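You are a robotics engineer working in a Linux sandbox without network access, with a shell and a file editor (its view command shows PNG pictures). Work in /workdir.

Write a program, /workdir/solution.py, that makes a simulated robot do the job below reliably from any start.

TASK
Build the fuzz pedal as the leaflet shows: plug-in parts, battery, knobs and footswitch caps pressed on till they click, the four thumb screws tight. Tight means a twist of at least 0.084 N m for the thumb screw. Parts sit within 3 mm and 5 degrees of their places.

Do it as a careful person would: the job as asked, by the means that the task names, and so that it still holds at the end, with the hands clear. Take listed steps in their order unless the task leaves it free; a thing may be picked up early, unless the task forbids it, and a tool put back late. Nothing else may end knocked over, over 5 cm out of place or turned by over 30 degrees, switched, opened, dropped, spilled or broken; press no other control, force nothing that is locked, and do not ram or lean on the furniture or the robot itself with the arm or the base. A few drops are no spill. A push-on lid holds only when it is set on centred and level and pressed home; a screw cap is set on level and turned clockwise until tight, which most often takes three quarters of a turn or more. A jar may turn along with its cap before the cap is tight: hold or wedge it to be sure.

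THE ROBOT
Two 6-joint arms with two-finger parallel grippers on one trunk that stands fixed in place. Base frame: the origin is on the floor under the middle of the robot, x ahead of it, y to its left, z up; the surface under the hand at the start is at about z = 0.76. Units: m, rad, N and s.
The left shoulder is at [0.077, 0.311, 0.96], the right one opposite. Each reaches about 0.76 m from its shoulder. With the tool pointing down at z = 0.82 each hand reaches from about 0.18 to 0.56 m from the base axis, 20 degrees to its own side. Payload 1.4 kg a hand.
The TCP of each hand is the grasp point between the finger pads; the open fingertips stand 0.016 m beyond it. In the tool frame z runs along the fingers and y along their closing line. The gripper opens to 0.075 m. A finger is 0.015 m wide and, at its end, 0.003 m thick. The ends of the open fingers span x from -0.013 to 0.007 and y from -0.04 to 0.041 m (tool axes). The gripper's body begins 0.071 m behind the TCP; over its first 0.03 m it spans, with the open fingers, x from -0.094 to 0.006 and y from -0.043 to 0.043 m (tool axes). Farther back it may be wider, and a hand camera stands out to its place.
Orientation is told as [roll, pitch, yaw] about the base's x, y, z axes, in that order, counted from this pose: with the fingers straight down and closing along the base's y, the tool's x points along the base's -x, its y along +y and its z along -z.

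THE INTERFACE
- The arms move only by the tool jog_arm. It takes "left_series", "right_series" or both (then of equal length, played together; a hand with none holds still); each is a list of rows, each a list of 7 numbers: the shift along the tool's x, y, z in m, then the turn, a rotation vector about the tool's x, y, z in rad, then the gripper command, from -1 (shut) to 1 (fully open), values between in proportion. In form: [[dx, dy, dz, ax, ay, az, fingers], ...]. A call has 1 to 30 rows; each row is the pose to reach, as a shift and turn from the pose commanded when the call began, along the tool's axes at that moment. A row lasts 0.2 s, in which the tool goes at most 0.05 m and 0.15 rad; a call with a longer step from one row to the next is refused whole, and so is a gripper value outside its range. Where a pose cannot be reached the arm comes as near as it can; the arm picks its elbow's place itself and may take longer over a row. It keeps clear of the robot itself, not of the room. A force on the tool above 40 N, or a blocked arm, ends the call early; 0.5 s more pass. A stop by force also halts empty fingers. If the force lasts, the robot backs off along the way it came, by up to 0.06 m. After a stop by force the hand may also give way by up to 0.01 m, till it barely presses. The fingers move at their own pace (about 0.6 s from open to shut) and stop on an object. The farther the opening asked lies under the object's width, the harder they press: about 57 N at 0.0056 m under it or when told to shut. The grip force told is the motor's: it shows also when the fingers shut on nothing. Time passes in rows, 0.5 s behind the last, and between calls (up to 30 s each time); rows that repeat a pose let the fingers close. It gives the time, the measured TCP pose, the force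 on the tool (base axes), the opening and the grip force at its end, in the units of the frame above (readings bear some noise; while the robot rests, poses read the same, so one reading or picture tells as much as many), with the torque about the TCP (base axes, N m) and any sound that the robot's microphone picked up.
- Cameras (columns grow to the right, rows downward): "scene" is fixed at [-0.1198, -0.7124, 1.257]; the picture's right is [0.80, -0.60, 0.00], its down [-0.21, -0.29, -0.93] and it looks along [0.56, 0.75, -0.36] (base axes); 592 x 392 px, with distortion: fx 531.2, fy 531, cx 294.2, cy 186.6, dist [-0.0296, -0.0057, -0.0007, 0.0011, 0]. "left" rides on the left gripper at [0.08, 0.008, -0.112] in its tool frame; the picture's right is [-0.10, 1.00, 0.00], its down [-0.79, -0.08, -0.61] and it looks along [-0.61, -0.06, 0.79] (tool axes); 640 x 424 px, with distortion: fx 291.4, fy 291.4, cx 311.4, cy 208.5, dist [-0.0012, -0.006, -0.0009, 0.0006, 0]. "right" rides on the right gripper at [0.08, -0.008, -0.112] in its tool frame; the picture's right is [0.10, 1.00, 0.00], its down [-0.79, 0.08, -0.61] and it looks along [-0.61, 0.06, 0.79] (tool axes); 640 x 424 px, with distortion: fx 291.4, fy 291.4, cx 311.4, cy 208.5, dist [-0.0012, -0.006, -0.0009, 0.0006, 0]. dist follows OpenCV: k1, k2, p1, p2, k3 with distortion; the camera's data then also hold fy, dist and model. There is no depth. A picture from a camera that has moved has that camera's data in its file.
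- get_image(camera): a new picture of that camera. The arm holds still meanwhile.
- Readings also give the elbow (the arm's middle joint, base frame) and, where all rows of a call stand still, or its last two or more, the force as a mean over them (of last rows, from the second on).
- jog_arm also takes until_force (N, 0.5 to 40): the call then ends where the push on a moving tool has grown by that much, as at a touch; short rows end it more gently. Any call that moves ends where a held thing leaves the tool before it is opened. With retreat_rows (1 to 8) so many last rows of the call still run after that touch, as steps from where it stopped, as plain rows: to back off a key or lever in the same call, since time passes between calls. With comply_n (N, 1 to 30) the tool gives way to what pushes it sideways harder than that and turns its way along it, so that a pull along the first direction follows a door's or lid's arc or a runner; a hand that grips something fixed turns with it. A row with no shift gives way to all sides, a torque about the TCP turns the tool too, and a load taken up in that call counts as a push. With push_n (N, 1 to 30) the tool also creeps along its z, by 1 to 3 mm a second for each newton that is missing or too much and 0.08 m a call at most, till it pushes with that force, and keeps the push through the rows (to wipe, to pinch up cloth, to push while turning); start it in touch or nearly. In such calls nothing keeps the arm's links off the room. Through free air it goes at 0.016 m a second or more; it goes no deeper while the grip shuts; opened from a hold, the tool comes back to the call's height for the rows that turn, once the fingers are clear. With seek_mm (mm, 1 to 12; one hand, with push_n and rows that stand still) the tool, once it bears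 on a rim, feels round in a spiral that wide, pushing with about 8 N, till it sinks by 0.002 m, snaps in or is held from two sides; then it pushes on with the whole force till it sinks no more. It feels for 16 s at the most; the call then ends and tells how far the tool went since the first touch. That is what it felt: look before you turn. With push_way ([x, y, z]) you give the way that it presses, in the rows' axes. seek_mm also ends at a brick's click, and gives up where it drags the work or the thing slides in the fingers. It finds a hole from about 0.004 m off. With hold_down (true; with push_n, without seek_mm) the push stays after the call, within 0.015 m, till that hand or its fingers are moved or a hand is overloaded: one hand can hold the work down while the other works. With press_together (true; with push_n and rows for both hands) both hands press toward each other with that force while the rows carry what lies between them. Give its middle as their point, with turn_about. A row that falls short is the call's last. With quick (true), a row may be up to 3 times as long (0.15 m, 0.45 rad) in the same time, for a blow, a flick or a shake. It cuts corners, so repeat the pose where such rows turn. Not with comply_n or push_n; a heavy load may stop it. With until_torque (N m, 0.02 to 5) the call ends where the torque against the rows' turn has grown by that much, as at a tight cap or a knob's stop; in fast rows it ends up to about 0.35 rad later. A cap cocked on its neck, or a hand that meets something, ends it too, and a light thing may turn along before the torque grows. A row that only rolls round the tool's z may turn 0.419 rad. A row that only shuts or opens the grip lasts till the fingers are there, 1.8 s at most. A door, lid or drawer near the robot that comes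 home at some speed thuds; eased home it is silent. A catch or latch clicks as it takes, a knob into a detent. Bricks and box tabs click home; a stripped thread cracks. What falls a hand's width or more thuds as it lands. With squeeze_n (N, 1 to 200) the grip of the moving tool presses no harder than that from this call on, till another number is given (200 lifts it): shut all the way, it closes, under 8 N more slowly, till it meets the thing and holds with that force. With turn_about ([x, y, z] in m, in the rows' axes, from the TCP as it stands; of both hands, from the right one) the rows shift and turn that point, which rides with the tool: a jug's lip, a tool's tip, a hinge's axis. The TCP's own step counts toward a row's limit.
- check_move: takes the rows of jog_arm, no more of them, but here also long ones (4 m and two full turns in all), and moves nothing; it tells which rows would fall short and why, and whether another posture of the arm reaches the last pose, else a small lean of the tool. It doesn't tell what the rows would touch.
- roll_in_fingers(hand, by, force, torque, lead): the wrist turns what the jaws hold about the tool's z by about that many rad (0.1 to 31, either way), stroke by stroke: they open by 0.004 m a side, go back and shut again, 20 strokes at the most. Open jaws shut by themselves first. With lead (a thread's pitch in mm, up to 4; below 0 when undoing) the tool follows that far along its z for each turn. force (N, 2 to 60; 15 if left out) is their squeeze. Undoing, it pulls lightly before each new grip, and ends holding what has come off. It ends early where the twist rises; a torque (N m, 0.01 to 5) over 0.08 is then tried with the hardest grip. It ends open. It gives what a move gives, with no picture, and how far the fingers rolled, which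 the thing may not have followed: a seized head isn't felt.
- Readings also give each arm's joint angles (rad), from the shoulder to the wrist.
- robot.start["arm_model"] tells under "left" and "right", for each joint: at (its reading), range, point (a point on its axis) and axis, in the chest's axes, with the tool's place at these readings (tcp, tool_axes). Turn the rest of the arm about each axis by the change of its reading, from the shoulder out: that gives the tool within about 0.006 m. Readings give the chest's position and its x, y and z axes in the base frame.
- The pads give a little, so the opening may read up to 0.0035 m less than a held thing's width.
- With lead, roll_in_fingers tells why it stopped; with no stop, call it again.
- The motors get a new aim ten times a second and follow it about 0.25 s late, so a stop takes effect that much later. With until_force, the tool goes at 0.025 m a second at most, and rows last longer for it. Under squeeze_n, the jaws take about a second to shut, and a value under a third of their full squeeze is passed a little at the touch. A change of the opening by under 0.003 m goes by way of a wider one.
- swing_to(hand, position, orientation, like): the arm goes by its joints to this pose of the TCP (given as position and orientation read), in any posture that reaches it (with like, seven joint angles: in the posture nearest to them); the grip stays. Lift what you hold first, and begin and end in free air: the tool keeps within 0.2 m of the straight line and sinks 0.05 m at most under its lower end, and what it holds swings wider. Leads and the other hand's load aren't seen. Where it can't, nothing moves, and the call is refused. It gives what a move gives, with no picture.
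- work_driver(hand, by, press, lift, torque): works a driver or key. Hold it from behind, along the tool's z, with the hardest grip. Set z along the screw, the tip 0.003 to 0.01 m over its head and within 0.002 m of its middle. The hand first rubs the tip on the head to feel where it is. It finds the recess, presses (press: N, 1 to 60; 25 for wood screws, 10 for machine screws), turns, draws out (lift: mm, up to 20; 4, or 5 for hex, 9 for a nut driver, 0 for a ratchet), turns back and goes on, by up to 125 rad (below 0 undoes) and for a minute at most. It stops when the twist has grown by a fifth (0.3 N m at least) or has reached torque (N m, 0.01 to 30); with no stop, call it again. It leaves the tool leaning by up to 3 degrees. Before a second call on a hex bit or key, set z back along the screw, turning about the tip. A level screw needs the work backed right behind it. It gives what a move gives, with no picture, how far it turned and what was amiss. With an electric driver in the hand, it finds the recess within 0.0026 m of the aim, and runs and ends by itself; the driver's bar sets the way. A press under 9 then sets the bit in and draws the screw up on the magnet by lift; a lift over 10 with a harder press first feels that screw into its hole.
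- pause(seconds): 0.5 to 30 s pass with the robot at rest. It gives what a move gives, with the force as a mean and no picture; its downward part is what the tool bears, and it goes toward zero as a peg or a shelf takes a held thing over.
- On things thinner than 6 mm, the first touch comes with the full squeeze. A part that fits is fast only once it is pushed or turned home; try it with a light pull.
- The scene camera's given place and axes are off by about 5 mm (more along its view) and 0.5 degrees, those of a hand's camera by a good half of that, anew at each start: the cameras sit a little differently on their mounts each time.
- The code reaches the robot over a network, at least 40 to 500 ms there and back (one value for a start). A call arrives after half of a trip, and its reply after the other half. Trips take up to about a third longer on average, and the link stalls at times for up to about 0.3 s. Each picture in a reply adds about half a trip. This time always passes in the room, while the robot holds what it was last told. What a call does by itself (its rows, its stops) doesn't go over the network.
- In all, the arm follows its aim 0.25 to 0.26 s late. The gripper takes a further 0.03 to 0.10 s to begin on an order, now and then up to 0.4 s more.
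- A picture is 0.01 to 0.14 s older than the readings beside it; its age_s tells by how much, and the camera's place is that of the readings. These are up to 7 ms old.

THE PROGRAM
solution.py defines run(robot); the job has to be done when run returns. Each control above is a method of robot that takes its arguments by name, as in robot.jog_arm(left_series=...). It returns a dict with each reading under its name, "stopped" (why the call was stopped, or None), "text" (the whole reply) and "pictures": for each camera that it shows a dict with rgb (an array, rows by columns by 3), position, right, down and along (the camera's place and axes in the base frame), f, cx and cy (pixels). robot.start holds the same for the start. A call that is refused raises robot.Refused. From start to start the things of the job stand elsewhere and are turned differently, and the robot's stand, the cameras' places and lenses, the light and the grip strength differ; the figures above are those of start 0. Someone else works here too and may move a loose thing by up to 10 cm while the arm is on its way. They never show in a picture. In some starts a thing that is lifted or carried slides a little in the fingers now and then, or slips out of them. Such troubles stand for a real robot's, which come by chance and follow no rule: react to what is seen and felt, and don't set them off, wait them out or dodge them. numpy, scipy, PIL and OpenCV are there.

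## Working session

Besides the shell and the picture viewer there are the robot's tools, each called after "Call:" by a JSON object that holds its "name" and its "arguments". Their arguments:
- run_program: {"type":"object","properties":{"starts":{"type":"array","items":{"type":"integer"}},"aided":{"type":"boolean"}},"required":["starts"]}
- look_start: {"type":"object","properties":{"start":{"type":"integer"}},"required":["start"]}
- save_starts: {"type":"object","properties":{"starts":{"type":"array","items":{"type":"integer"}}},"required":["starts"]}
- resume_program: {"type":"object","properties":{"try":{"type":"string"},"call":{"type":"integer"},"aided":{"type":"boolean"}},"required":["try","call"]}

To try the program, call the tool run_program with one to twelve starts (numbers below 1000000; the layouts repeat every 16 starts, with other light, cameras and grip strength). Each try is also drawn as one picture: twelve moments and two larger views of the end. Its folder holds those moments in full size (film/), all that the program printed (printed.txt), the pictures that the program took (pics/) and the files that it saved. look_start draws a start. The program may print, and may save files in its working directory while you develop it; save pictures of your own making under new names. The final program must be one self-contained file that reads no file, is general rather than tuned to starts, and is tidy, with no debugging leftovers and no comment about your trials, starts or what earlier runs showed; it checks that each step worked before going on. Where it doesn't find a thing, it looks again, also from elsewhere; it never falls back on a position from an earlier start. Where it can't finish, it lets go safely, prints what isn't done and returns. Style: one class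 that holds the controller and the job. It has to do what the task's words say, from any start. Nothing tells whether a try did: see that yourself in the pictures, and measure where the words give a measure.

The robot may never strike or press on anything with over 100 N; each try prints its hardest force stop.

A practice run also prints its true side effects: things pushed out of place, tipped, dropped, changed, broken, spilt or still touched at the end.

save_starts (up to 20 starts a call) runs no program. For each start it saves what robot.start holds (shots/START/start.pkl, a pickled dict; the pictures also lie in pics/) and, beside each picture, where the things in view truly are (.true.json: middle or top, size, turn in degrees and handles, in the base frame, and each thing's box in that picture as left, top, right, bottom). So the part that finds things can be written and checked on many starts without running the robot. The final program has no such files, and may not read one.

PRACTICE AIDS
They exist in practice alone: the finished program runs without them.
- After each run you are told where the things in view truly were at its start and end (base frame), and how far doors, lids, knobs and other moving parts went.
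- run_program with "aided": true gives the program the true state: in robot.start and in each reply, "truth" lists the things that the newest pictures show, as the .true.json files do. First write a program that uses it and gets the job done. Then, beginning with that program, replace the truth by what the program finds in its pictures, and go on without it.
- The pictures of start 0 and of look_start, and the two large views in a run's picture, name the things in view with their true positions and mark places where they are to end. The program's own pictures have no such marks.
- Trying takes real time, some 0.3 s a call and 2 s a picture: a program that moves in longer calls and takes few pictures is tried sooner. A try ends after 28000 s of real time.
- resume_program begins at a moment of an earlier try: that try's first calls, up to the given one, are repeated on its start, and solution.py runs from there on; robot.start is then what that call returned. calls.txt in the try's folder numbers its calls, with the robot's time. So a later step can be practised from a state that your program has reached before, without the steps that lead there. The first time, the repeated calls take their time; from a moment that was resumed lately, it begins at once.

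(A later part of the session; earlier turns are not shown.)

```bash
cd /workdir; cat dev/tr.py dev/runner.py dev/x9.py dev/x10.py dev/x11.py dev/t25.py dev/t26.py dev/ed.py
```

```text
"""tracing wrappers (dev only)"""
from runner import *
import re
P=PedalBuilder
def N(b): return getattr(b.robot,'n',0)
LOG=[None]
def say(b,*a):
    if LOG[0] is None: LOG[0]=open('log.txt','w') if isinstance(b.robot,Logged) else sys.stdout
    print(f'{N(b):4d}',*a,file=LOG[0],flush=True)
def checkpoint(b,label=''):
    if isinstance(b.robot,Logged): freeze(b,f'ck{b.robot.n}.pkl'); say(b,'CK',label)
prog.print=lambda *a: (print(*a,file=LOG[0] or sys.stdout,flush=True))
def v3(x): return '['+' '.join(f'{c:.1f}' for c in x)+']'
def mi(b,seat,t):
    if getattr(seat,'place',None) is None or t is None or t.pose is None: return ''
    e=b.miss(seat,t); return v3(e[:3]*1000)+v3(e[3:]/DEG)
def fs(v,t):
    f=v.fits.get(id(t)); return f'{t.name} s{f.support:.2f} n{f.count} u{getattr(f,"surprise",0):.1f}' if f else t.name+' unseen'
def snap(b,tag,things,scale=2.5,pad=40):
    if isinstance(b.robot,Logged):
        try: cv2.imwrite(f'p{N(b):04d}{tag}.jpg',overlay(b,b.views[-1],things,scale=scale,box='auto',pad=pad))
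        except Exception as e: print('snap',e)
def wrapm(name,after=None,before=None):
    f=getattr(P,name,None)
    if f is None: return
    def g(b,*a,**k):
        n=N(b)
        if before: before(b,*a,**k)
        r=f(b,*a,**k)
        if after: after(b,r,n,*a,**k)
        return r
    setattr(P,name,g)
S=Record(seat=None,detail=False,fits=None)
def a_cand(b,r,n,t,views,*a): S.fits=r; say(b,'cand',t.name,' | '.join(f'{f.merit:.0f} s{f.support:.2f} c{f.tinted:.2f} {v3(f.pose[:3,3]*1000)} t{tilt_of(f.pose)/DEG:.0f}' for f in r[:1]),[round(f.merit) for f in r[1:4]])
wrapm('candidates',a_cand)
def a_plan(b,g,n,h,t,*a,**k):
    T=t.pose@g.tool; P2=g.place@g.tool; say(b,'plan',t.name,'direct' if g.direct else 'REST '+ps(g.place),'contact',v3(g.contact*1000),'w',round(g.width*1000,1),'lean',round(np.arccos(-T[2,2])/DEG),round(np.arccos(-P2[2,2])/DEG))
wrapm('plan',a_plan)
def a_grip(b,r,n,h,t,g): say(b,'gripped',round(h.width*1000,1),'pre:',fs(b.views[-1],t),'calls',N(b)-n)
wrapm('grip',a_grip)
def a_lift(b,r,n,h,*a): say(b,'lifted',round(h.width*1000,1),fs(b.views[-1],h.held),v3(h.held.local[:3,3]*1000)); snap(b,'lift',[h.held],3)
wrapm('lift',a_lift)
def a_aim(b,r,n,h,seat): v=b.views[-1]; say(b,' aim',fs(v,seat.base),fs(v,h.held),mi(b,seat,h.held)); snap(b,'aim',[h.held,seat.base],2)
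wrapm('aim',a_aim)
wrapm('line_up',lambda b,r,n,h,seat,rise,*a:say(b,' lined',N(b)-n,mi(b,seat,h.held)))
def b_enter(b,h,seat): S.seat=seat; S.detail=True
wrapm('enter',lambda b,r,n,h,seat:say(b,'ENTERED',seat.name),b_enter)
def sound(r): return ' '.join(l for l in r['text'].split('\n') if not re.match(r'(clock|(left|right)(_| joints)|chest|truth)',l))[:200]
def a_glide(b,r,n,h,*a,**k):
    if S.detail and h.held is not None and k.get('learning')==0 and a[0][2,3]<h.pose[2,3]+0.002: say(b,'  down',mi(b,S.seat,h.held),v3(h.force))
wrapm('glide',a_glide)
wrapm('push',lambda b,r,n,h,p,f:say(b,'  push',round(np.linalg.norm(f[-1])),mi(b,S.seat,h.held) if h.held else v3(h.pose[:3,3]*1000),v3(h.force)))
def a_jog(b,r,n,h,*a,**k):
    if sound(r) or r['stopped']: say(b,'  !!',r['stopped'],sound(r))
wrapm('jog',a_jog)
def b_let(b,*a): S.detail=False
wrapm('let_go',None,b_let)
def a_tour(b,r,n,h,tools,*ts):
    for t in ts:
        if r: say(b,'tour',' ; '.join(fs(v,t) for v in r),mi(b,S.seat,t) if S.seat is not None and S.seat.thing is t else ps(t.pose)); snap(b,'tour',[t],3)
wrapm('tour',a_tour)
wrapm('sits',lambda b,r,n,h,seat,hh:(say(b,'sits',r,mi(b,seat,seat.thing),' ; '.join(fs(v,seat.thing) for v in b.views[-2:])),snap(b,'sits',[seat.thing],2)))
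wrapm('read_pointer',lambda b,r,n,t,*a:say(b,'pointer',r,round(yaw_of(t.pose)/DEG,1)))
wrapm('find_outline',lambda b,r,n,t,*a:say(b,'outline',t.name,r,ps(t.pose) if r else ''))
wrapm('press_home',lambda b,r,n,*a:say(b,'PRESS_HOME',r))
wrapm('inspect',lambda b,r,n,h,t:snap(b,'insp',[t] if r else [],3) if r else say(b,'NOT THERE'))
"""dev harness: logs every call, saves overlays, checkpoints; solution.py = few lines that call main(robot, experiment)."""
import sys,os,pickle,time,traceback,shutil
os.environ.setdefault('OMP_NUM_THREADS','1'); os.environ.setdefault('OPENBLAS_NUM_THREADS','1')
sys.path.insert(0,'/workdir/dev')
from vis import *
cv2.setNumThreads(1)
class Logged:
    def __init__(s,robot,n0=0):
        s._r=robot; s.start=robot.start; s.Refused=robot.Refused; s.n=n0; s.f=open('calls.pkl','wb'); s.last=robot.start; s.truth={}
        pickle.dump(('start',{},pack(robot.start)),s.f); s.f.flush()
    def __getattr__(s,name):
        fn=getattr(s._r,name)
        def call(**kw):
            try: r=fn(**kw)
            except s.Refused as e:
                pickle.dump((name,kw,str(e)),s.f); s.f.flush(); s.n+=1; raise
            s.n+=1; pickle.dump((name,kw,pack(r)),s.f); s.f.flush()
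            if 'clock' in r: s.last=r
            return r
        return call
def pack(r):
    r=dict(r); r['pictures']={k:{**p,'rgb':cv2.imencode('.png',p['rgb'],[cv2.IMWRITE_PNG_COMPRESSION,1])[1]} for k,p in (r.get('pictures') or {}).items()}; return r
def unpack(r):
    if isinstance(r,str): return r
    r=dict(r); r['pictures']={k:{**p,'rgb':cv2.imdecode(p['rgb'],1)} for k,p in r['pictures'].items()}; return r
def read_calls(d):
    out=[]
    with open(d+'/calls.pkl','rb') as f:
        while True:
            try: out.append(pickle.load(f))
            except (EOFError,pickle.UnpicklingError): return out
class Done(BaseException): pass
class Replay:
    class Refused(Exception): pass
    def __init__(s,d):
        s.calls=read_calls(d); s.start=unpack(s.calls[0][2]); s.n=0; s.last=s.start
    def __getattr__(s,name):
        def call(**kw):
            s.n+=1
            if s.n>=len(s.calls): raise Done('end of log')
            nm,k,r=s.calls[s.n]
            if nm!=name: raise Done(f'diverged at {s.n}: {name} instead of {nm}')
            if isinstance(r,str): raise s.Refused(r)
            r=unpack(r)
            if 'clock' in r: s.last=r
            return r
        return call
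def extra_text(r):
    import re
    keep=[l for l in r['text'].split('\n') if not re.match(r'(clock|(left|right)_(position|orientation|ft_|width|gripper_f|joint|elbow)|chest|(left|right) joints allow|truth)',l)]
    return ' | '.join(keep)[:600]
def survey(b,h,hook=None):
    if not hasattr(b,'T'): b.T={n:b.add(n) for n in DECKS}
    T=b.T; s=1 if h is b.left else -1; n,n2=('board','parts tray') if s>0 else ('panel','panel tray')
    b.travel(h,frame((0.45,0.2*s,0.955),TOOL_DOWN)); b.look(h); first=b.views[-1]
    ok=b.find_outline(T[n],first,(0.58,0.2*s),(0.1,0.1),np.arange(0,360,7.5)*DEG)
    mid=T[n].pose[:3,3]-((0.055,0,0.012) if s>0 else (0.042,0,0.015))
    for (x,y),bear,dist in (((-0.03,0),0,0.22),((-0.05,0.045),-30,0.17),((0.04,0.045),-25,0.17),((0.05,0),0,0.18),((0.04,-0.045),35,0.17),((-0.05,-0.045),40,0.17),((-0.06,0),0,0.17)):
        b.travel(h,b.viewpoint(h,mid+(x,y,0),bear*DEG,dist)); b.look(h)
    ok2=b.find_outline(T[n2],first,mid[:2],(0.05,0.05),np.arange(-12,13,3)*DEG)
    if hook: hook(b,h)
    b.travel(h,b.viewpoint(h,np.array([0.57,-0.02,0.77]),0,0.22)); b.look(h)
    if T['enclosure'].pose is None: ok3=b.find_outline(T['enclosure'],b.views[-1],(0.55,-0.02),(0.1,0.08),np.arange(-12,13,4)*DEG)
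    else: ok3=b.measure(b.views[-1],T['enclosure']) or print('no lock')
    b.travel(h,b.viewpoint(h,T['enclosure'].pose[:3,3]+(0,0,0.01),40*s*DEG,0.18)); b.look(h)
    if not(ok and ok2 and ok3): print('SURVEY',h.side,ok,ok2,ok3)
def freeze(b,path,extra=None):
    """light snapshot: the pictures are taken from the run's calls.pkl again"""
    r=b.robot; b.robot=None; keep=[(v,v.rgb,v.fields,v.tints) for v in b.views]; shapes=b.shapes; own={k:b.__dict__.pop(k) for k in list(b.__dict__) if callable(b.__dict__[k])}
    for v in b.views:
        if hasattr(v,'n'): v.rgb=v.fields=None
        v.tints={}
    b.extra=extra; b.shapes=None
    try: pickle.dump(b,open(path,'wb'))
    finally:
        b.robot=r; b.shapes=shapes; b.extra=None; b.__dict__.update(own)
        for v,*k in keep: v.rgb,v.fields,v.tints=k
_look=PedalBuilder.look
def look(b,*a):
    n=getattr(b.robot,'n',None); r=_look(b,*a)
    if n is not None: b.views[-1].n=n+1
    return r
PedalBuilder.look=look
CALLS={}
def checkpoint(b,label=''):
    if isinstance(b.robot,Logged): freeze(b,f'ck{b.robot.n}.pkl'); print('CK',b.robot.n,label)
def thaw(path,robot=None,d=None):
    b=pickle.load(open(path,'rb')); b.shapes=make_shapes(); d=d or os.path.dirname(path)
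    for t in b.things: t.shape=b.shapes[t.name]; t.tilt=getattr(t,'tilt',0.0)
    for v in b.views:
        if v.rgb is None:
            if d not in CALLS: CALLS.clear(); CALLS[d]=read_calls(d)
            w=make_view(unpack(CALLS[d][v.n][2])['pictures'][v.hand.side]); v.rgb,v.fields=w.rgb,w.fields
    b.robot=robot; return b
def resume(robot,run,n):
    import glob
    return thaw(glob.glob(f'/workdir/runs/{run}*/ck{n}.pkl')[0],Logged(robot,n))
def rerun(exp,run,n0,run0,spy=None):
    """replays a resumed run with the same code"""
    import glob
    r=Replay(glob.glob(f'/workdir/runs/{run}*')[0]); b=thaw(glob.glob(f'/workdir/runs/{run0}*/ck{n0}.pkl')[0],r)
    if spy: spy(b)
    try: exp(b)
    except Done as e: print(e)
    return b
from tr import *
START=int(os.getcwd().split('start')[-1].split('_')[0]) if 'start' in os.getcwd() else 0
def go(b,seats,h,out):
    for i,s in enumerate(seats):
        if s.thing is not None and s.thing.fitted: continue
        say(b,'=====',s.name,i,f'cpu {time.process_time():.0f}'); n=N(b)
        try: b.install(h,s); out.append(f'{s.name[:4]} {N(b)-n}')
        except Setback as e:
            say(b,'GIVE UP',e); out.append(f'{s.name} FAILED')
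            if s.name in DECKS: raise
            b.recover(h); s.thing.fitted=True
        if s.name=='panel': b.cover()
        checkpoint(b,s.name)
def roll(b,h,seat,**k):
    r=b.robot.roll_in_fingers(hand=h.side,**k); b.note(r); h.adrift=True
    say(b,'ROLL',k,mi(b,seat,h.held),v3(h.force),round(h.width*1000,1),'J6',round(h.joints[5],2),'t',r['clock'],'|',extra_text(r),'|',{k:v for k,v in r.items() if not k.startswith(('left','right','chest','text','pict','clock'))}); return r
def screw(b,h,seat):
    k=sum(t.fitted for t in b.known('screw'))
    if k%2==0: b.enter(h,seat)
    else:
        S.seat=seat; S.detail=True
        b.travel(h,b.hold_over(h,seat,seat.depth+12*MM)); b.aim(h,seat); b.line_up(h,seat,seat.depth+4*MM); b.aim(h,seat); b.line_up(h,seat,seat.depth+1.8*MM)
        b.glide(h,b.hold_over(h,seat,seat.depth-2*MM),pace=0.001,learning=0)
        r=b.jog(h,[h.command]*3,push_n=6,seek_mm=3); say(b,'SEEK',mi(b,seat,h.held),v3(h.force))
    b.press(h,h.held.pose[:3,3],(5,))
    b.look(h); snap(b,'scr',[h.held,seat.base],3)
    for by in (6,20,20,20):
        r=roll(b,h,seat,by=by,force=15,torque=0.13,lead=0.7)
        b.look(h); snap(b,'scr',[h.held,seat.base],3)
        if re.search('tight|twist r|torque r',r['text']) and by>6: break
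    b.let_go(h,seat.base); b.sits(h,seat,2*MM)
P.screw=screw
prog.ATTEMPTS=2
def run(robot):
    b=PedalBuilder(Logged(robot)); out=[]
    try:
        b.prepare(); b.survey(b.left); b.fetch_enclosure(b.left); checkpoint(b,'prepared')
        if START in (0,3,9,10): go(b,b.inner,b.left,out)
        else:
            go(b,b.inner[:1],b.left,out); b.survey(b.right); b.fetch_enclosure(b.right); checkpoint(b,'right'); go(b,b.outer,b.right,out)
    except Setback as e: say(b,'SETBACK',e); out.append(str(e)); checkpoint(b,'setback')
    print(*out,sep=', ')
from tr import *
def wind(b,h,centre,a,z,opening=None,**k):
    yaws=np.linspace(a,z,int(abs(z-a)/0.135)+2)[1:]
    return b.follow(h,[b.reading_at(h,p) for p in frame(centre,leaning(yaws,0*yaws))],opening,learning=0,**k)
def tyaw(h): return yaw_of(h.pose@frame(rotation=TOOL_DOWN))
def state(b,h,tag,c,r):
    cmd=joints_for(h.arm,h.command)
    say(b,tag,'off',v3((h.pose[:3,3]-c)*1000),'tilt',round(np.arccos(-h.pose[2,2])/DEG,1),'lag',v3((cmd-h.joints)*1000),'F',v3(h.force),'T',np.round(r['right_ft_torque'],2),'w',round(h.width*1000,1),r['right_gripper_force'],r.get('heard') or '',r['stopped'] or '')
def screw(b,h,seat,forces):
    t=h.held; b.enter(h,seat); S.detail=False
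    b.press(h,t.pose[:3,3],(4,))
    az=h.joints[0]
    c=h.pose[:3,3].copy()
    r=wind(b,h,c-UP*MM,tyaw(h),az-1.3); state(b,h,'first',c,r)
    b.attach(t,seat.base); h.held=None; b.loosen(t,doubt(1,2,2,2))
    b.relax(h,0.024)
    for i,f in enumerate(forces):
        hole=(seat.base.pose@seat.place)[:3,3]; c=np.r_[hole[:2],hole[2]+(9.6+2.5+FINGER_END)*MM]
        r=wind(b,h,c,tyaw(h),az+1.3,0.024); state(b,h,' back',c,r)
        before=seat.base.pose.copy()
        b.loosen(seat.base,doubt(1.5,0.1,0.1,3)); b.loosen(t,doubt(0.1,0.6,0.5,0)); b.look(h,seat.base,t); v=b.views[-1]
        s=step_between(before,seat.base.pose)
        say(b,i,'SEE',fs(v,seat.base),fs(v,t),mi(b,seat,t),'pedal moved',v3(s[:3]*1000),round(s[5]/DEG,1)); snap(b,'scr',[t],4,30)
        hole=(seat.base.pose@seat.place)[:3,3]; c=np.r_[hole[:2],hole[2]+(9.6+2.5+FINGER_END)*MM]
        b.settle(h,frame(c,leaning(az+1.3,0)),np.r_[0.8*MM,0.8*MM,MM,1.5*DEG,1.5*DEG,10*DEG])
        r=b.jog(h,[h.command]*5,0.0,squeeze_n=f); state(b,h,' shut',c,r)
        r=wind(b,h,c,tyaw(h),az-1.3 if f<20 else az+0.7); state(b,h,f' turn {f}',c,r)
        b.jog(h,[h.command]*3,0.024,squeeze_n=200)
    b.glide(h,shifted(h.pose,UP*0.02),pace=0.005); b.loosen(seat.base,doubt(1.5,0.1,0.1,3)); b.sits(h,seat,2*MM)
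def run(robot):
    b=resume(robot,'019_start2',227); h=b.right
    for hand in b.hands: hand.adrift=True
    b.note(robot.start); b.check_pedal(h,b.outer[1])
    seat=b.outer[1]; seat.way=lambda h,s:screw(b,h,s,[12]*22+[20,20,30,30,45,45,60,60])
    prog.ATTEMPTS=1
    b.install(h,seat)
from tr import *
def run(robot):
    b=PedalBuilder(robot); h=b.left; out=[]
    for x,y in ((0.27,0.02),(0.3,0.02),(0.33,0.02),(0.36,0.02),(0.39,0.02),(0.42,0.02),(0.33,-0.04),(0.36,-0.04),(0.3,0.2),(0.34,0.2),(0.38,0.2),(0.3,0.32),(0.34,0.32),(0.38,0.32),(0.5,0.2)):
        az=np.arctan2(y-h.arm.base[1],x-h.arm.base[0]); line=[]
        for lean in (-35,0,25,40,55):
            zs=np.arange(0.87,0.70,-0.006)[:29]
            rows=[[*step_between(np.eye(4),inverse(h.command)@frame((x,y,z),leaning(az,lean*DEG))).tolist(),-0.7] for z in zs]
            try: r=robot.check_move(left_series=rows)
            except robot.Refused as e: line.append('REF'); continue
            out.append((x,y,lean,r['text']))
            m=re.search(r'row (\d+): ([^;]*)',r['text'])
            line.append(f"{zs[int(m.group(1))-1]:.3f}{'b' if 'body' in m.group(2) else '?'}" if m else '-')
        print(x,y,*line)
    pickle.dump(out,open('scan.pkl','wb')); print(out[1][3][:500])
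"""planner chains from random resting poses"""
from runner import *
from multiprocessing import Pool
def world(side):
    b=thaw('/workdir/runs/019_start3/ck79.pkl' if side=='left' else '/workdir/runs/019_start2/ck227.pkl'); old=b.inner+b.outer
    b.prepare()
    if side=='right':
        b.right.plate.name='pedal'; b.right.plate.shape=b.shapes['pedal']
        for t in [b.enclosure,b.left.plate]+b.left.parts: t.pose=None
    return b
def one(job):
    side,name,kind,seed=job; b=world(side); h=getattr(b,side); rg=np.random.default_rng(seed)
    seat=next(s for s in b.inner+b.outer if s.name==name); t=next(t for t in h.parts if t.name==name)
    R=[r for r in resting_turns(name) if {'up':r[2,2]>0.9,'side':abs(r[2,2])<0.5 and abs(r[2,1])<0.5,'end':abs(r[2,1])>0.9,'down':r[2,2]<-0.9}[kind]][0]; R=about_z(rg.uniform(0,6.3))@R
    while True:
        p=np.r_[h.tray.pose[:2,3]+rg.uniform(-0.085,0.085,2),0]; p[2]=b.ground(p[None])[0]-(t.shape.skin@R[2]).min()
        P=frame(p,R)
        if all(gap_between(o.shape,o.pose,t.shape,shifted(P,UP*0.004*('tray' in o.name)),0.003)>=0.003 for o in b.others(t)): break
    b.put(t,b.table,P,doubt(1,1,1,1)); out=[]; t0=time.time()
    for k in range(5):
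        try: g=b.plan(h,t,[seat.base.pose@p for p in seat.places])
        except Setback as e: out.append('FAIL '+str(e)[-22:]); break
        A=t.pose@g.tool; B=g.place@g.tool; out.append(f'{np.arccos(min(1,-A[2,2]))/DEG:.0f}>{np.arccos(min(1,-B[2,2]))/DEG:.0f}'+('' if g.direct else f'@{g.place[0,3]:.2f}t{tilt_of(g.place)/DEG:.0f}')+('' if g.room>0.008 else ' tight'))
        if g.direct: break
        b.put(t,b.table,nudged(g.place,np.r_[rg.normal(0,0.0015,2),0,0,0,rg.normal(0,0.07)]),doubt(1,1,1,1))
    print(name,kind,(p[:2]*1000).round(),*out,f'{time.time()-t0:.0f}s',flush=True)
jobs=[('left',n,k,s) for n,k in (('capacitor','side'),('transistor','side'),('chip','side'),('relay','side'),('relay','end'),('chip','end'),('chip','down'),('capacitor','down'),('transistor','down')) for s in range(3)]
jobs+=[('right',n,k,s) for n in ('screw','knob','cap') for k in ('side','down') for s in range(2)]
if len(sys.argv)>1: jobs=[j for j in jobs if j[1] in sys.argv[1:]]
if __name__=='__main__':
  with Pool(2) as p: p.map(one,jobs,1)
from t25 import *
name=sys.argv[1]; side='left' if name in KIT['left'] else 'right'
b=world(side); h=getattr(b,side); t=next(t for t in h.parts if t.name==name); g=grips_for(name); maps=b.height_maps(t); print(len(g.widths))
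lean=np.round(np.arctan2(g.poses[:,0,2],-g.poses[:,2,2])/DEG,1)
for near in RESTS+((0.47,0.2),(0.44,0.2)):
    for tag,turns in (('up',[about_z(y*DEG) for y in range(0,360,20)]),('ly',[r for r in resting_turns(name) if abs(r[2,2])<0.5])):
        t0=time.time(); P=b.rests(h,t,near,turns); H=b.rate_places(h,g,True,P,maps,9*MM); ok=np.isfinite(H).any(0)&(np.abs(g.poses[:,1,1])>0.9)
        print(near,(P[0][:3,3]*1000).round(),tag,sorted(set(lean[ok]))[:1],sorted(set(lean[ok]))[-1:],f'{time.time()-t0:.1f}s')
        for L in ((-45,-37.5,37.5,45,52.5) if tag=='up' else (-37.5,-45,-52.5,-127.5,-135,-142.5)):
            k=ok&(lean==L)
            if k.any(): print('     ',L,k.sum(),'contact z',g.contacts[k,2].min()*1000,g.contacts[k,2].max()*1000,'firm',g.firmness[k].max().round(2))
def sub(p,*pairs):
    p=p if '/' in p else '/workdir/src/'+p+'.py'; s=open(p).read()
    for a,b in zip(pairs[::2],pairs[1::2]):
        assert s.count(a)==1,(s.count(a),a); s=s.replace(a,b)
    open(p,'w').write(s)
def cut(p,start,end,new):
    p=p if '/' in p else '/workdir/src/'+p+'.py'; s=open(p).read()
    assert s.count(start)==1,(s.count(start),start); i=s.index(start); j=s.index(end,i+1) if end else len(s)
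    open(p,'w').write(s[:i]+new+s[j:])
```

```bash
cd /workdir; ls runs | tail -40
```

```text
008_start2
008_start3
008_start4
008_start5
008_start6
008_start7
009_start10
009_start11
009_start12
009_start13
009_start14
009_start15
009_start8
009_start9
010_start1
011_start1
012_start1
013_start1
014_start1
015_start1
015_start2
016_start1
017_start1
017_start2
017_start4
018_start0
018_start1
018_start2
018_start3
018_start4
018_start5
019_start0
019_start10
019_start2
019_start3
019_start5
019_start7
019_start9
020_start2
021_start0
```

```bash
cd /workdir; for d in runs/020* runs/021*; do echo == $d; ls $d | head -30; done; cat runs/020*/log.txt | tail -120
```

```text
== runs/020_start2
calls.pkl
calls.txt
film
film.png
log.txt
p0240tour.jpg
p0246insp.jpg
p0256lift.jpg
p0258aim.jpg
p0262aim.jpg
p0277scr.jpg
p0283scr.jpg
p0290scr.jpg
p0295scr.jpg
p0300scr.jpg
p0308scr.jpg
p0313scr.jpg
p0319scr.jpg
p0325scr.jpg
p0330scr.jpg
p0335scr.jpg
p0340scr.jpg
p0345scr.jpg
p0350scr.jpg
p0355scr.jpg
p0361scr.jpg
p0366scr.jpg
p0371scr.jpg
p0378scr.jpg
p0384scr.jpg
== runs/021_start0
calls.txt
film
film.png
pics
printed.txt
scan.pkl
solution.py
 277 0 SEE panel s0.67 n189 u4.1 screw s0.58 n39 u1.6 [-0.7 0.9 3.4][0.5 4.2 -47.7] pedal moved [-0.9 0.1 -0.2] 1.0
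 279  shut off [-1.4 -1.5 -0.7] tilt 0.8 lag [-0.4 10.0 -3.3 -4.8 4.2 -1.8] F [0.0 0.0 0.0] T [ 0.03 -0.03  0.  ] w 11.6 19.7  
 280  turn 12 off [-0.7 0.9 1.2] tilt 0.3 lag [-8.3 -17.1 13.4 -15.2 -1.6 10.3] F [2.4 2.1 -0.3] T [-0.03  0.05  0.03] w 11.6 18.8  
 282  back off [0.8 0.3 1.4] tilt 0.3 lag [4.8 -12.4 8.3 -6.1 0.3 -8.9] F [1.8 2.3 -0.5] T [-0.01  0.03 -0.05] w 23.7 0.1  
 283 1 SEE panel s0.66 n176 u1.7 screw s0.62 n39 u2.4 [-0.3 0.4 3.2][1.0 3.7 -48.0] pedal moved [-0.8 0.3 0.1] 0.1
 286  shut off [0.7 0.5 3.6] tilt 0.3 lag [-0.3 -3.4 -2.6 -1.8 -0.2 -5.5] F [0.0 0.2 -0.2] T [-0.02  0.   -0.01] w 12.1 7.8  
 287  turn 12 off [0.5 -1.1 2.5] tilt 0.5 lag [-6.4 -5.1 8.3 -11.2 -3.4 11.3] F [2.7 1.0 0.0] T [-0.03  0.02  0.01] w 12.0 7.5  
 289  back off [-0.0 -0.2 0.2] tilt 0.3 lag [7.5 -9.4 1.9 0.3 -2.2 -8.3] F [2.0 1.6 -0.3] T [-0.04  0.   -0.04] w 24.0 0.1  
 290 2 SEE panel s0.64 n183 u2.2 screw s0.61 n39 u2.7 [-0.3 0.1 2.7][1.3 2.9 -48.2] pedal moved [0.2 -0.3 -0.0] -0.2
 291  shut off [-0.5 -0.4 -0.2] tilt 0.2 lag [7.5 -8.9 1.2 0.5 -2.2 -8.3] F [1.2 2.0 0.5] T [-0.01 -0.03 -0.05] w 11.7 20.3  
 292  turn 12 off [0.5 -0.9 0.8] tilt 0.2 lag [-5.0 -11.4 8.2 -7.7 0.3 8.7] F [1.6 1.5 -0.2] T [-0.03  0.03  0.02] w 11.7 20.2  
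 294  back off [-0.7 -0.0 0.9] tilt 0.3 lag [6.8 -10.8 7.3 -9.6 0.1 -8.7] F [1.5 1.9 -0.7] T [-0.04  0.01  0.  ] w 23.6 0.0  
 295 3 SEE panel s0.65 n182 u2.5 screw s0.67 n39 u1.9 [-0.3 0.1 2.8][0.9 3.7 -48.2] pedal moved [-0.5 -0.2 -0.1] 0.0
 296  shut off [-0.1 0.8 0.9] tilt 0.3 lag [5.5 -10.8 7.0 -7.5 0.1 -6.0] F [0.8 1.7 0.5] T [-0.04  0.03 -0.02] w 12.3 8.6  
 297  turn 12 off [0.3 -0.7 1.1] tilt 0.2 lag [-5.4 -13.9 12.5 -13.8 0.9 8.4] F [2.4 1.0 0.9] T [0.01 0.01 0.05] w 12.3 8.4  
 299  back off [-0.4 0.1 1.0] tilt 0.4 lag [5.8 -6.0 1.4 -1.7 -1.9 -6.8] F [3.9 2.4 -0.6] T [0.02 0.01 0.  ] w 24.3 0.0  
 300 4 SEE panel s0.68 n181 u3.6 screw s0.62 n39 u1.8 [-0.2 0.1 3.7][1.0 3.5 -48.2] pedal moved [-0.5 -0.2 -0.2] -0.4
 304  shut off [0.0 1.2 1.8] tilt 0.3 lag [2.0 -8.0 -1.6 -1.6 0.0 -2.5] F [0.1 -0.2 0.3] T [ 0.   -0.03 -0.03] w 11.7 21.6  
 305  turn 12 off [-0.2 -0.7 0.4] tilt 0.1 lag [-5.3 -9.6 4.6 -4.6 2.2 8.6] F [2.3 1.3 -0.7] T [0.   0.06 0.02] w 11.7 22.0  
 307  back off [-0.3 0.7 0.3] tilt 0.2 lag [4.8 -15.5 12.7 -10.9 -0.2 -13.6] F [2.7 1.9 -0.4] T [-0.02  0.01  0.01] w 23.6 0.1  
 308 5 SEE panel s0.66 n183 u3.4 screw s0.63 n39 u2.7 [-0.4 -0.2 3.8][1.8 3.4 -48.3] pedal moved [-0.5 0.0 -0.0] -0.3
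 309  shut off [-0.2 0.3 0.2] tilt 0.2 lag [2.4 -7.8 2.0 -1.5 -0.7 -3.3] F [1.7 1.5 -0.1] T [-0.02 -0.02  0.01] w 11.6 13.0  
 310  turn 12 off [0.3 -0.3 0.4] tilt 0.4 lag [-8.8 -13.9 11.8 -10.8 -3.0 8.4] F [2.2 2.0 0.3] T [-0.01  0.04  0.04] w 11.6 13.0  
 312  back off [0.2 -0.8 -0.3] tilt 0.2 lag [6.7 -14.9 8.0 -6.0 -5.5 -11.6] F [2.2 1.6 -0.9] T [-0.07  0.01 -0.01] w 23.8 0.1  
 313 6 SEE panel s0.67 n182 u3.4 screw s0.60 n39 u2.9 [-0.3 -0.1 5.0][1.5 3.6 -48.4] pedal moved [0.1 0.3 -0.2] -0.0
 315  shut off [-0.2 -0.2 -0.5] tilt 0.3 lag [-0.6 0.3 -5.3 4.7 -2.5 -4.2] F [-0.3 -1.0 0.7] T [-0.02 -0.01  0.01] w 11.8 12.5  
 316  turn 12 off [-0.2 0.0 -0.2] tilt 0.2 lag [-8.6 -12.2 6.1 -4.6 0.1 3.6] F [2.2 0.6 -0.7] T [0.03 0.06 0.01] w 11.8 12.8  
 318  back off [-0.5 0.8 0.3] tilt 0.2 lag [2.4 -10.4 5.3 -3.1 -2.6 -10.0] F [2.3 1.8 -0.7] T [ 0.04  0.01 -0.05] w 23.6 0.1  
 319 7 SEE panel s0.70 n186 u3.3 screw s0.61 n39 u1.2 [-0.4 -0.2 4.6][1.4 3.7 -48.5] pedal moved [-0.1 -0.1 0.0] 0.1
 321  shut off [-0.7 -0.3 0.2] tilt 0.1 lag [-7.1 -0.2 -1.9 -2.1 0.6 3.3] F [-0.8 -0.5 -0.6] T [ 0.   -0.05  0.05] w 11.8 12.4  
 322  turn 12 off [0.4 -0.3 0.2] tilt 0.1 lag [-6.7 -13.4 9.1 -7.6 -1.7 4.5] F [2.3 0.5 0.1] T [0.04 0.04 0.01] w 11.8 13.0  
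 324  back off [0.1 0.5 0.7] tilt 0.2 lag [5.2 -10.2 7.2 -4.7 -1.0 -9.2] F [1.9 1.3 -1.1] T [ 0.    0.   -0.02] w 23.8 0.0  
 325 8 SEE panel s0.70 n183 u4.0 screw s0.63 n39 u1.4 [-0.2 -0.1 4.2][1.6 3.3 -48.5] pedal moved [-0.0 0.2 -0.1] -0.1
 326  shut off [-0.0 0.1 0.7] tilt 0.2 lag [4.9 -9.4 5.1 -3.5 -0.7 -4.5] F [0.5 1.9 -0.3] T [ 0.    0.02 -0.03] w 12.1 13.1  
 327  turn 12 off [0.0 -0.9 -0.1] tilt 0.2 lag [-5.7 -10.8 4.2 -3.0 1.5 7.6] F [2.1 1.0 -0.2] T [-0.01  0.02  0.01] w 12.1 13.5  
 329  back off [-0.2 -0.1 -0.2] tilt 0.2 lag [5.1 -15.1 9.3 -8.3 -2.3 -4.9] F [3.0 1.2 -1.3] T [ 0.01  0.02 -0.01] w 23.5 0.1  
 330 9 SEE panel s0.69 n184 u3.5 screw s0.64 n39 u1.4 [-0.3 -0.1 5.0][1.7 3.3 -48.5] pedal moved [-0.4 -0.1 -0.0] 0.0
 331  shut off [-0.2 0.2 0.1] tilt 0.2 lag [5.1 -10.0 4.1 -3.7 0.0 -3.8] F [1.6 1.5 -0.6] T [-0.03  0.03 -0.01] w 11.5 13.2  
 332  turn 12 off [0.0 -0.7 0.1] tilt 0.4 lag [-8.7 -10.5 5.8 -5.5 -3.1 4.9] F [1.8 1.2 -0.2] T [-0.06  0.03  0.03] w 11.5 12.3  
 334  back off [-0.4 -0.1 0.3] tilt 0.1 lag [5.8 -13.0 8.8 -7.9 -1.4 -13.2] F [2.0 1.5 -1.4] T [-0.05  0.01 -0.04] w 23.9 0.1  
 335 10 SEE panel s0.70 n182 u3.0 screw s0.65 n39 u1.2 [-0.3 -0.2 4.8][1.9 3.1 -48.3] pedal moved [-0.0 -0.1 0.0] -0.0
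 336  shut off [-0.1 0.5 -0.2] tilt 0.1 lag [4.1 -12.7 6.7 -4.7 -1.4 -0.9] F [2.0 0.1 -0.5] T [-0.02  0.   -0.02] w 11.8 13.0  
 337  turn 12 off [0.5 -1.0 -0.2] tilt 0.3 lag [-6.2 -13.5 8.2 -5.8 -1.2 9.4] F [2.6 -0.4 -0.1] T [0.   0.03 0.05] w 11.8 13.1  
 339  back off [0.1 0.2 0.3] tilt 0.2 lag [6.3 -12.3 8.2 -5.5 -0.5 -10.7] F [2.7 1.9 -1.0] T [ 0.02  0.03 -0.01] w 23.7 0.0  
 340 11 SEE panel s0.70 n184 u3.3 screw s0.63 n39 u2.0 [-0.5 -0.3 5.5][1.9 2.9 -48.6] pedal moved [-0.2 -0.2 0.0] 0.3
 341  shut off [-0.7 0.0 -0.2] tilt 0.1 lag [6.0 -10.0 2.6 -3.0 -0.5 -3.0] F [1.8 1.0 0.1] T [ 0.   -0.03  0.02] w 11.5 21.8  
 342  turn 12 off [-0.2 -0.9 -0.1] tilt 0.3 lag [-7.7 -11.7 5.8 -6.2 -1.9 3.0] F [2.6 1.3 0.3] T [0.   0.   0.05] w 11.5 22.0  
 344  back off [-0.5 -0.3 -0.1] tilt 0.2 lag [5.4 -15.4 9.7 -9.4 -2.5 -11.3] F [2.3 1.2 -1.1] T [-0.01  0.04 -0.02] w 23.2 0.1  
 345 12 SEE panel s0.70 n180 u3.6 screw s0.67 n39 u2.3 [-0.4 -0.4 4.6][2.4 2.9 -48.5] pedal moved [-0.1 -0.3 0.0] 0.0
 346  shut off [-0.7 0.1 0.2] tilt 0.1 lag [5.0 -9.7 3.9 -4.5 -1.4 -6.8] F [1.3 0.9 0.5] T [ 0.   -0.03 -0.03] w 12.1 8.5  
 347  turn 12 off [0.2 -0.7 -0.3] tilt 0.4 lag [-8.6 -14.3 9.1 -7.7 -3.1 7.3] F [3.2 1.2 -0.7] T [-0.01  0.03  0.04] w 12.1 8.1  
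 349  back off [0.6 -0.5 0.6] tilt 0.2 lag [8.9 -15.4 13.8 -12.9 -0.6 -7.7] F [1.8 2.6 -0.7] T [-0.03  0.01 -0.04] w 24.2 0.0  
 350 13 SEE panel s0.71 n177 u2.9 screw s0.67 n39 u1.2 [-0.5 -0.4 5.2][2.3 2.9 -48.8] pedal moved [0.2 0.0 -0.0] -0.0
 351  shut off [-0.9 0.5 0.7] tilt 0.2 lag [3.3 -11.3 8.4 -9.9 -0.6 -4.3] F [0.9 1.0 -0.7] T [-0.03 -0.01 -0.02] w 11.8 20.8  
 352  turn 12 off [-0.1 -1.1 -0.0] tilt 0.3 lag [-6.4 -11.0 5.2 -5.7 -0.8 4.5] F [2.7 0.6 0.0] T [-0.02  0.02  0.09] w 11.8 19.8  
 354  back off [0.0 -0.4 0.7] tilt 0.3 lag [8.0 -7.6 3.8 -3.5 0.3 -5.8] F [2.9 1.0 -0.1] T [-0.01 -0.01 -0.02] w 23.8 0.0  
 355 14 SEE panel s0.71 n179 u3.0 screw s0.64 n39 u1.5 [-0.4 -0.4 4.3][2.6 2.7 -48.8] pedal moved [-0.3 0.5 0.0] -0.1
 357  shut off [-0.4 0.3 0.1] tilt 0.2 lag [3.4 12.9 -1.5 0.3 0.2 -8.8] F [0.6 0.7 1.7] T [ 0.01  0.04 -0.05] w 11.5 12.9  
 358  turn 12 off [0.6 -1.3 -0.0] tilt 0.4 lag [-6.1 -10.8 5.7 -3.5 -2.7 9.7] F [2.3 2.2 -0.7] T [-0.02  0.    0.06] w 11.4 12.8  
 360  back off [0.1 -0.4 0.2] tilt 0.1 lag [6.1 -13.1 8.5 -8.0 -1.5 -6.1] F [2.1 1.3 -1.1] T [-0.01  0.01 -0.07] w 23.9 0.1  
 361 15 SEE panel s0.69 n184 u2.5 screw s0.57 n39 u2.3 [-0.6 -0.5 5.6][2.5 3.0 -48.8] pedal moved [0.2 -0.4 0.0] 0.1
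 362  shut off [-0.3 -0.0 0.2] tilt 0.1 lag [6.1 -12.7 7.9 -7.8 -1.5 -6.0] F [1.3 1.0 -0.3] T [-0.03 -0.01 -0.03] w 12.3 7.7  
 363  turn 12 off [0.2 -1.0 0.5] tilt 0.1 lag [-5.2 -10.7 6.8 -6.6 -2.6 9.6] F [1.8 0.8 0.9] T [-0.04  0.    0.02] w 12.3 7.4  
 365  back off [0.1 -0.4 0.7] tilt 0.2 lag [6.1 -8.4 4.7 -4.6 -1.6 -6.3] F [2.1 1.6 -0.8] T [-0.01  0.02 -0.02] w 24.1 0.1  
 366 16 SEE panel s0.70 n183 u2.7 screw s0.67 n39 u2.4 [-0.4 -0.5 4.4][2.7 3.1 -48.8] pedal moved [0.1 0.3 0.0] 0.1
 367  shut off [-0.3 -0.9 0.4] tilt 0.2 lag [6.1 -7.9 2.7 -3.0 -1.5 -4.2] F [1.8 1.2 -0.3] T [-0.01  0.08 -0.03] w 12.2 12.3  
 368  turn 12 off [0.1 -0.9 -0.1] tilt 0.3 lag [-7.0 -12.6 7.0 -6.0 -0.8 7.9] F [2.4 1.4 -0.6] T [0.01 0.04 0.02] w 12.2 12.4  
 370  back off [0.8 -1.0 0.1] tilt 0.1 lag [9.5 -12.2 7.4 -5.1 -0.8 -7.7] F [2.1 1.6 -0.4] T [ 0.02  0.   -0.02] w 23.8 0.1  
 371 17 SEE panel s0.69 n180 u2.7 screw s0.63 n39 u1.8 [-0.4 -0.6 5.1][2.5 3.6 -48.7] pedal moved [-0.0 -0.1 -0.1] -0.1
 374  shut off [-0.4 0.0 -0.1] tilt 0.7 lag [-1.5 0.5 -2.9 0.8 -3.7 -2.4] F [-0.3 -0.2 -0.4] T [ 0.01 -0.02 -0.03] w 12.1 14.1  
 375  turn 12 off [0.3 -2.0 -0.3] tilt 0.3 lag [-3.6 -13.4 7.4 -6.3 -1.0 11.6] F [1.6 1.4 -1.5] T [-0.02 -0.01  0.08] w 12.1 13.8  
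 377  back off [-0.8 -0.3 0.2] tilt 0.3 lag [5.4 -7.0 0.9 -1.3 -1.1 -6.5] F [3.7 1.3 0.7] T [ 0.01 -0.01 -0.05] w 23.7 0.1  
 378 18 SEE panel s0.70 n184 u2.5 screw s0.67 n39 u1.6 [-0.4 -0.7 4.4][2.6 3.5 -48.9] pedal moved [0.0 -0.1 0.1] -0.0
 380  shut off [-0.7 -0.6 -0.1] tilt 0.3 lag [-1.5 1.1 -3.8 0.1 -0.8 -4.6] F [-0.4 -1.0 -0.6] T [0. 0. 0.] w 11.9 16.0  
 381  turn 12 off [-0.2 -1.1 -0.2] tilt 0.3 lag [-6.9 -11.8 5.3 -5.1 -0.9 6.2] F [2.3 0.8 -1.6] T [0.   0.03 0.01] w 11.9 16.9  
 383  back off [-0.5 0.1 0.0] tilt 0.4 lag [6.1 -11.8 6.8 -6.2 0.7 -5.3] F [2.6 1.6 -0.2] T [-0.01  0.02 -0.02] w 23.4 0.1  
 384 19 SEE panel s0.71 n182 u2.6 screw s0.61 n39 u1.7 [-0.6 -0.7 5.2][2.4 3.5 -49.1] pedal moved [-0.2 0.0 0.0] -0.0
 385  shut off [-0.9 1.0 -0.1] tilt 0.4 lag [1.6 -8.5 2.0 -0.2 -0.4 -5.3] F [2.2 2.2 0.3] T [-0.02  0.    0.  ] w 11.8 8.1  
 386  turn 12 off [0.6 -1.6 -0.3] tilt 0.3 lag [-4.7 -13.4 7.7 -5.5 -1.8 8.6] F [2.7 1.6 1.1] T [0.   0.   0.06] w 11.8 7.7  
 388  back off [-0.3 -0.2 0.0] tilt 0.2 lag [6.2 -12.7 7.5 -5.9 -2.0 -12.2] F [3.0 2.7 0.2] T [ 0.01  0.04 -0.03] w 23.9 0.0  
 389 20 SEE panel s0.71 n180 u2.4 screw s0.66 n39 u0.3 [-0.6 -0.7 5.1][2.4 3.5 -49.0] pedal moved [0.1 -0.2 -0.0] 0.1
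 390  shut off [-1.1 0.3 0.1] tilt 0.3 lag [4.5 -7.8 1.3 -2.2 -0.6 -1.0] F [1.5 2.3 0.4] T [-0.04 -0.03  0.01] w 11.7 19.9  
 391  turn 12 off [0.5 -1.3 0.4] tilt 0.3 lag [-4.8 -10.0 5.8 -4.6 0.1 6.5] F [2.0 1.5 -0.9] T [-0.03  0.03  0.01] w 11.7 19.3  
 393  back off [-1.1 -0.2 0.1] tilt 0.3 lag [5.5 -9.3 3.4 -4.3 -0.1 -9.8] F [2.6 0.9 -1.0] T [-0.02  0.01 -0.01] w 23.7 0.1  
 394 21 SEE panel s0.69 n186 u2.1 screw s0.59 n39 u1.8 [-0.4 -0.6 4.4][2.6 3.0 -48.8] pedal moved [0.3 0.3 -0.0] -0.0
 396  shut off [-0.2 -0.4 0.1] tilt 0.3 lag [-1.5 0.3 -2.7 0.9 -0.6 -3.9] F [-0.2 -1.2 -0.2] T [-0.02 -0.02  0.02] w 11.7 12.3  
 397  turn 12 off [-0.1 -0.7 0.1] tilt 0.3 lag [-7.2 -8.7 2.7 -1.3 0.3 6.0] F [2.2 1.6 -0.7] T [-0.01  0.01  0.03] w 11.7 12.5  
 399  back off [-0.3 -0.6 0.1] tilt 0.3 lag [7.6 -8.7 2.6 -2.1 -0.9 -9.1] F [2.2 2.3 -1.2] T [-0.04  0.03 -0.05] w 23.9 0.1  
 400 22 SEE panel s0.72 n180 u2.4 screw s0.66 n39 u1.7 [-0.5 -0.6 5.3][2.2 3.0 -48.9] pedal moved [-0.2 0.0 -0.0] -0.1
 401  shut off [-0.2 -0.8 0.1] tilt 0.3 lag [7.4 -8.0 1.6 -1.8 -0.9 -9.1] F [1.5 0.6 -0.1] T [-0.03 -0.01 -0.04] w 11.6 23.1  
 402  turn 20 off [-1.0 -1.6 -0.2] tilt 0.3 lag [-6.3 15.5 -15.7 6.5 1.5 7.1] F [-2.8 -1.7 0.5] T [ 0.   -0.01  0.04] w 11.6 23.1  
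 404  back off [0.4 -0.8 0.5] tilt 0.3 lag [6.9 -7.4 2.1 -0.6 -5.1 -7.8] F [1.8 2.3 0.4] T [0.01 0.01 0.  ] w 23.4 0.1  
 405 23 SEE panel s0.71 n180 u2.4 screw s0.69 n39 u1.5 [-0.5 -0.7 4.9][2.4 3.2 -49.1] pedal moved [-0.1 -0.1 0.1] -0.0
 406  shut off [0.1 -0.4 0.3] tilt 0.3 lag [5.0 -6.9 1.3 -0.4 -5.1 -6.7] F [1.6 0.6 -0.1] T [-0.01 -0.02 -0.04] w 11.7 16.5  
 407  turn 20 off [-0.8 -0.7 -0.0] tilt 0.3 lag [-7.0 13.4 -11.7 3.8 -0.8 6.4] F [-2.2 -0.9 0.8] T [ 0.   -0.02  0.01] w 11.7 16.1  
 409  back off [0.3 -1.8 0.7] tilt 0.2 lag [9.0 -6.6 1.5 -3.0 -0.8 -6.5] F [1.9 1.4 -0.4] T [-0.03 -0.02 -0.04] w 23.6 0.1  
 410 24 SEE panel s0.73 n174 u3.6 screw s0.64 n39 u0.9 [-0.5 -0.8 4.6][2.5 3.3 -49.3] pedal moved [-0.4 -0.2 -0.0] -0.1
 412  shut off [-0.2 -0.7 -0.5] tilt 0.2 lag [4.8 12.1 -2.2 -0.4 -0.9 -3.2] F [-1.7 -1.1 1.9] T [ 0.02 -0.03  0.01] w 11.7 26.6  
 413  turn 30 off [-0.2 -1.1 -0.4] tilt 0.2 lag [-5.7 13.9 -11.8 5.7 -0.5 12.8] F [-1.8 -0.2 1.0] T [-0.02 -0.03  0.04] w 11.7 26.0  
 415  back off [-0.5 -0.5 -0.1] tilt 0.2 lag [7.2 -8.3 0.3 0.2 -3.4 -7.0] F [2.1 0.6 -1.4] T [-0.04 -0.03 -0.04] w 23.6 0.1  
 416 25 SEE panel s0.71 n184 u1.9 screw s0.66 n39 u2.1 [-0.6 -0.8 4.2][2.8 2.8 -49.3] pedal moved [0.3 -0.4 0.0] 0.2
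 418  shut off [-0.2 0.0 -0.3] tilt 0.1 lag [-0.5 1.2 -2.4 0.3 -0.5 -3.0] F [1.2 -0.3 -0.7] T [0.03 0.   0.  ] w 12.0 25.1  
 419  turn 30 off [-0.9 -0.5 -0.7] tilt 0.4 lag [-9.0 12.3 -11.1 5.1 0.8 1.7] F [-3.8 -1.4 0.0] T [ 0.   -0.04 -0.01] w 12.0 25.6  
 421  back off [-0.1 0.1 0.2] tilt 0.1 lag [6.4 -11.7 6.5 -5.1 -3.3 -6.7] F [2.3 1.1 0.4] T [-0.06 -0.01 -0.02] w 23.6 0.0  
 422 26 SEE panel s0.73 n178 u1.7 screw s0.63 n39 u1.3 [-0.7 -0.8 5.0][2.6 2.8 -49.4] pedal moved [-0.2 -0.3 -0.0] 0.2
 423  shut off [-0.6 0.4 0.3] tilt 0.2 lag [6.4 -11.7 6.6 -7.2 -2.4 -6.1] F [1.4 1.5 -0.3] T [-0.05 -0.02 -0.03] w 11.7 37.8  
 424  turn 45 off [-1.0 -0.1 0.1] tilt 0.3 lag [-9.1 14.7 -10.4 2.6 3.8 6.6] F [-2.5 -0.6 0.4] T [ 0.04 -0.01  0.04] w 11.7 37.7  
 426  back off [0.1 -0.3 0.8] tilt 0.1 lag [7.1 -9.1 6.0 -5.7 -0.3 -10.0] F [1.7 0.7 -0.3] T [-0.02  0.05 -0.01] w 23.6 0.1  
 427 27 SEE panel s0.73 n178 u2.1 screw s0.68 n39 u1.5 [-0.6 -0.9 4.3][2.8 2.9 -49.5] pedal moved [0.2 0.7 0.0] -0.3
 429  shut off [-0.2 -0.3 0.2] tilt 0.5 lag [-0.5 0.1 -0.6 -2.1 -5.6 -6.5] F [0.3 -0.8 0.1] T [ 0.02  0.   -0.01] w 11.6 38.0  
 430  turn 45 off [-0.8 -0.7 -0.5] tilt 0.3 lag [-5.1 19.7 -19.4 13.4 8.3 12.4] F [-2.4 -1.3 -0.4] T [0.02 0.   0.04] w 11.6 38.3  
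 432  back off [0.3 -0.8 0.4] tilt 0.1 lag [7.9 -10.3 5.3 -5.1 2.1 -7.8] F [2.7 0.6 -1.7] T [ 0.02  0.01 -0.04] w 23.6 0.2  
 433 28 SEE panel s0.72 n178 u2.0 screw s0.67 n39 u0.7 [-0.6 -0.9 4.4][2.8 3.1 -49.7] pedal moved [0.2 -0.2 -0.0] -0.0
 434  shut off [-0.4 0.8 0.6] tilt 0.2 lag [2.5 -9.3 4.3 -3.3 1.3 -7.2] F [2.9 1.4 -0.5] T [ 0.03  0.02 -0.06] w 11.2 60.2  
 435  turn 60 off [-0.5 -0.4 -0.2] tilt 0.2 lag [-7.2 14.5 -10.9 5.7 -5.7 3.5] F [-2.5 -1.7 0.3] T [-0.01 -0.01  0.03] w 11.2 60.0  
 437  back off [-0.6 0.1 0.6] tilt 0.1 lag [4.3 -12.1 8.5 -9.8 -1.0 -9.3] F [1.8 1.1 -0.5] T [-0.02  0.01 -0.02] w 24.1 0.0  
 438 29 SEE panel s0.72 n180 u2.5 screw s0.60 n39 u2.0 [-0.5 -0.9 4.0][2.5 3.2 -49.6] pedal moved [-0.0 0.5 -0.1] -0.0
 439  shut off [-0.3 -0.4 0.8] tilt 0.1 lag [4.3 -12.1 8.5 -10.4 -1.0 -5.7] F [1.5 1.1 0.0] T [-0.02  0.02 -0.05] w 11.1 60.3  
 440  turn 60 off [-0.5 -1.0 0.7] tilt 0.5 lag [-6.1 13.9 -6.5 -2.9 -1.0 9.7] F [-2.6 -1.8 1.1] T [-0.02 -0.03  0.02] w 11.1 60.1  
 448 sits False [-0.6 -0.4 2.7][2.7 2.3 -49.7] screw s0.74 n39 u2.1 ; screw s0.68 n39 u2.9
```

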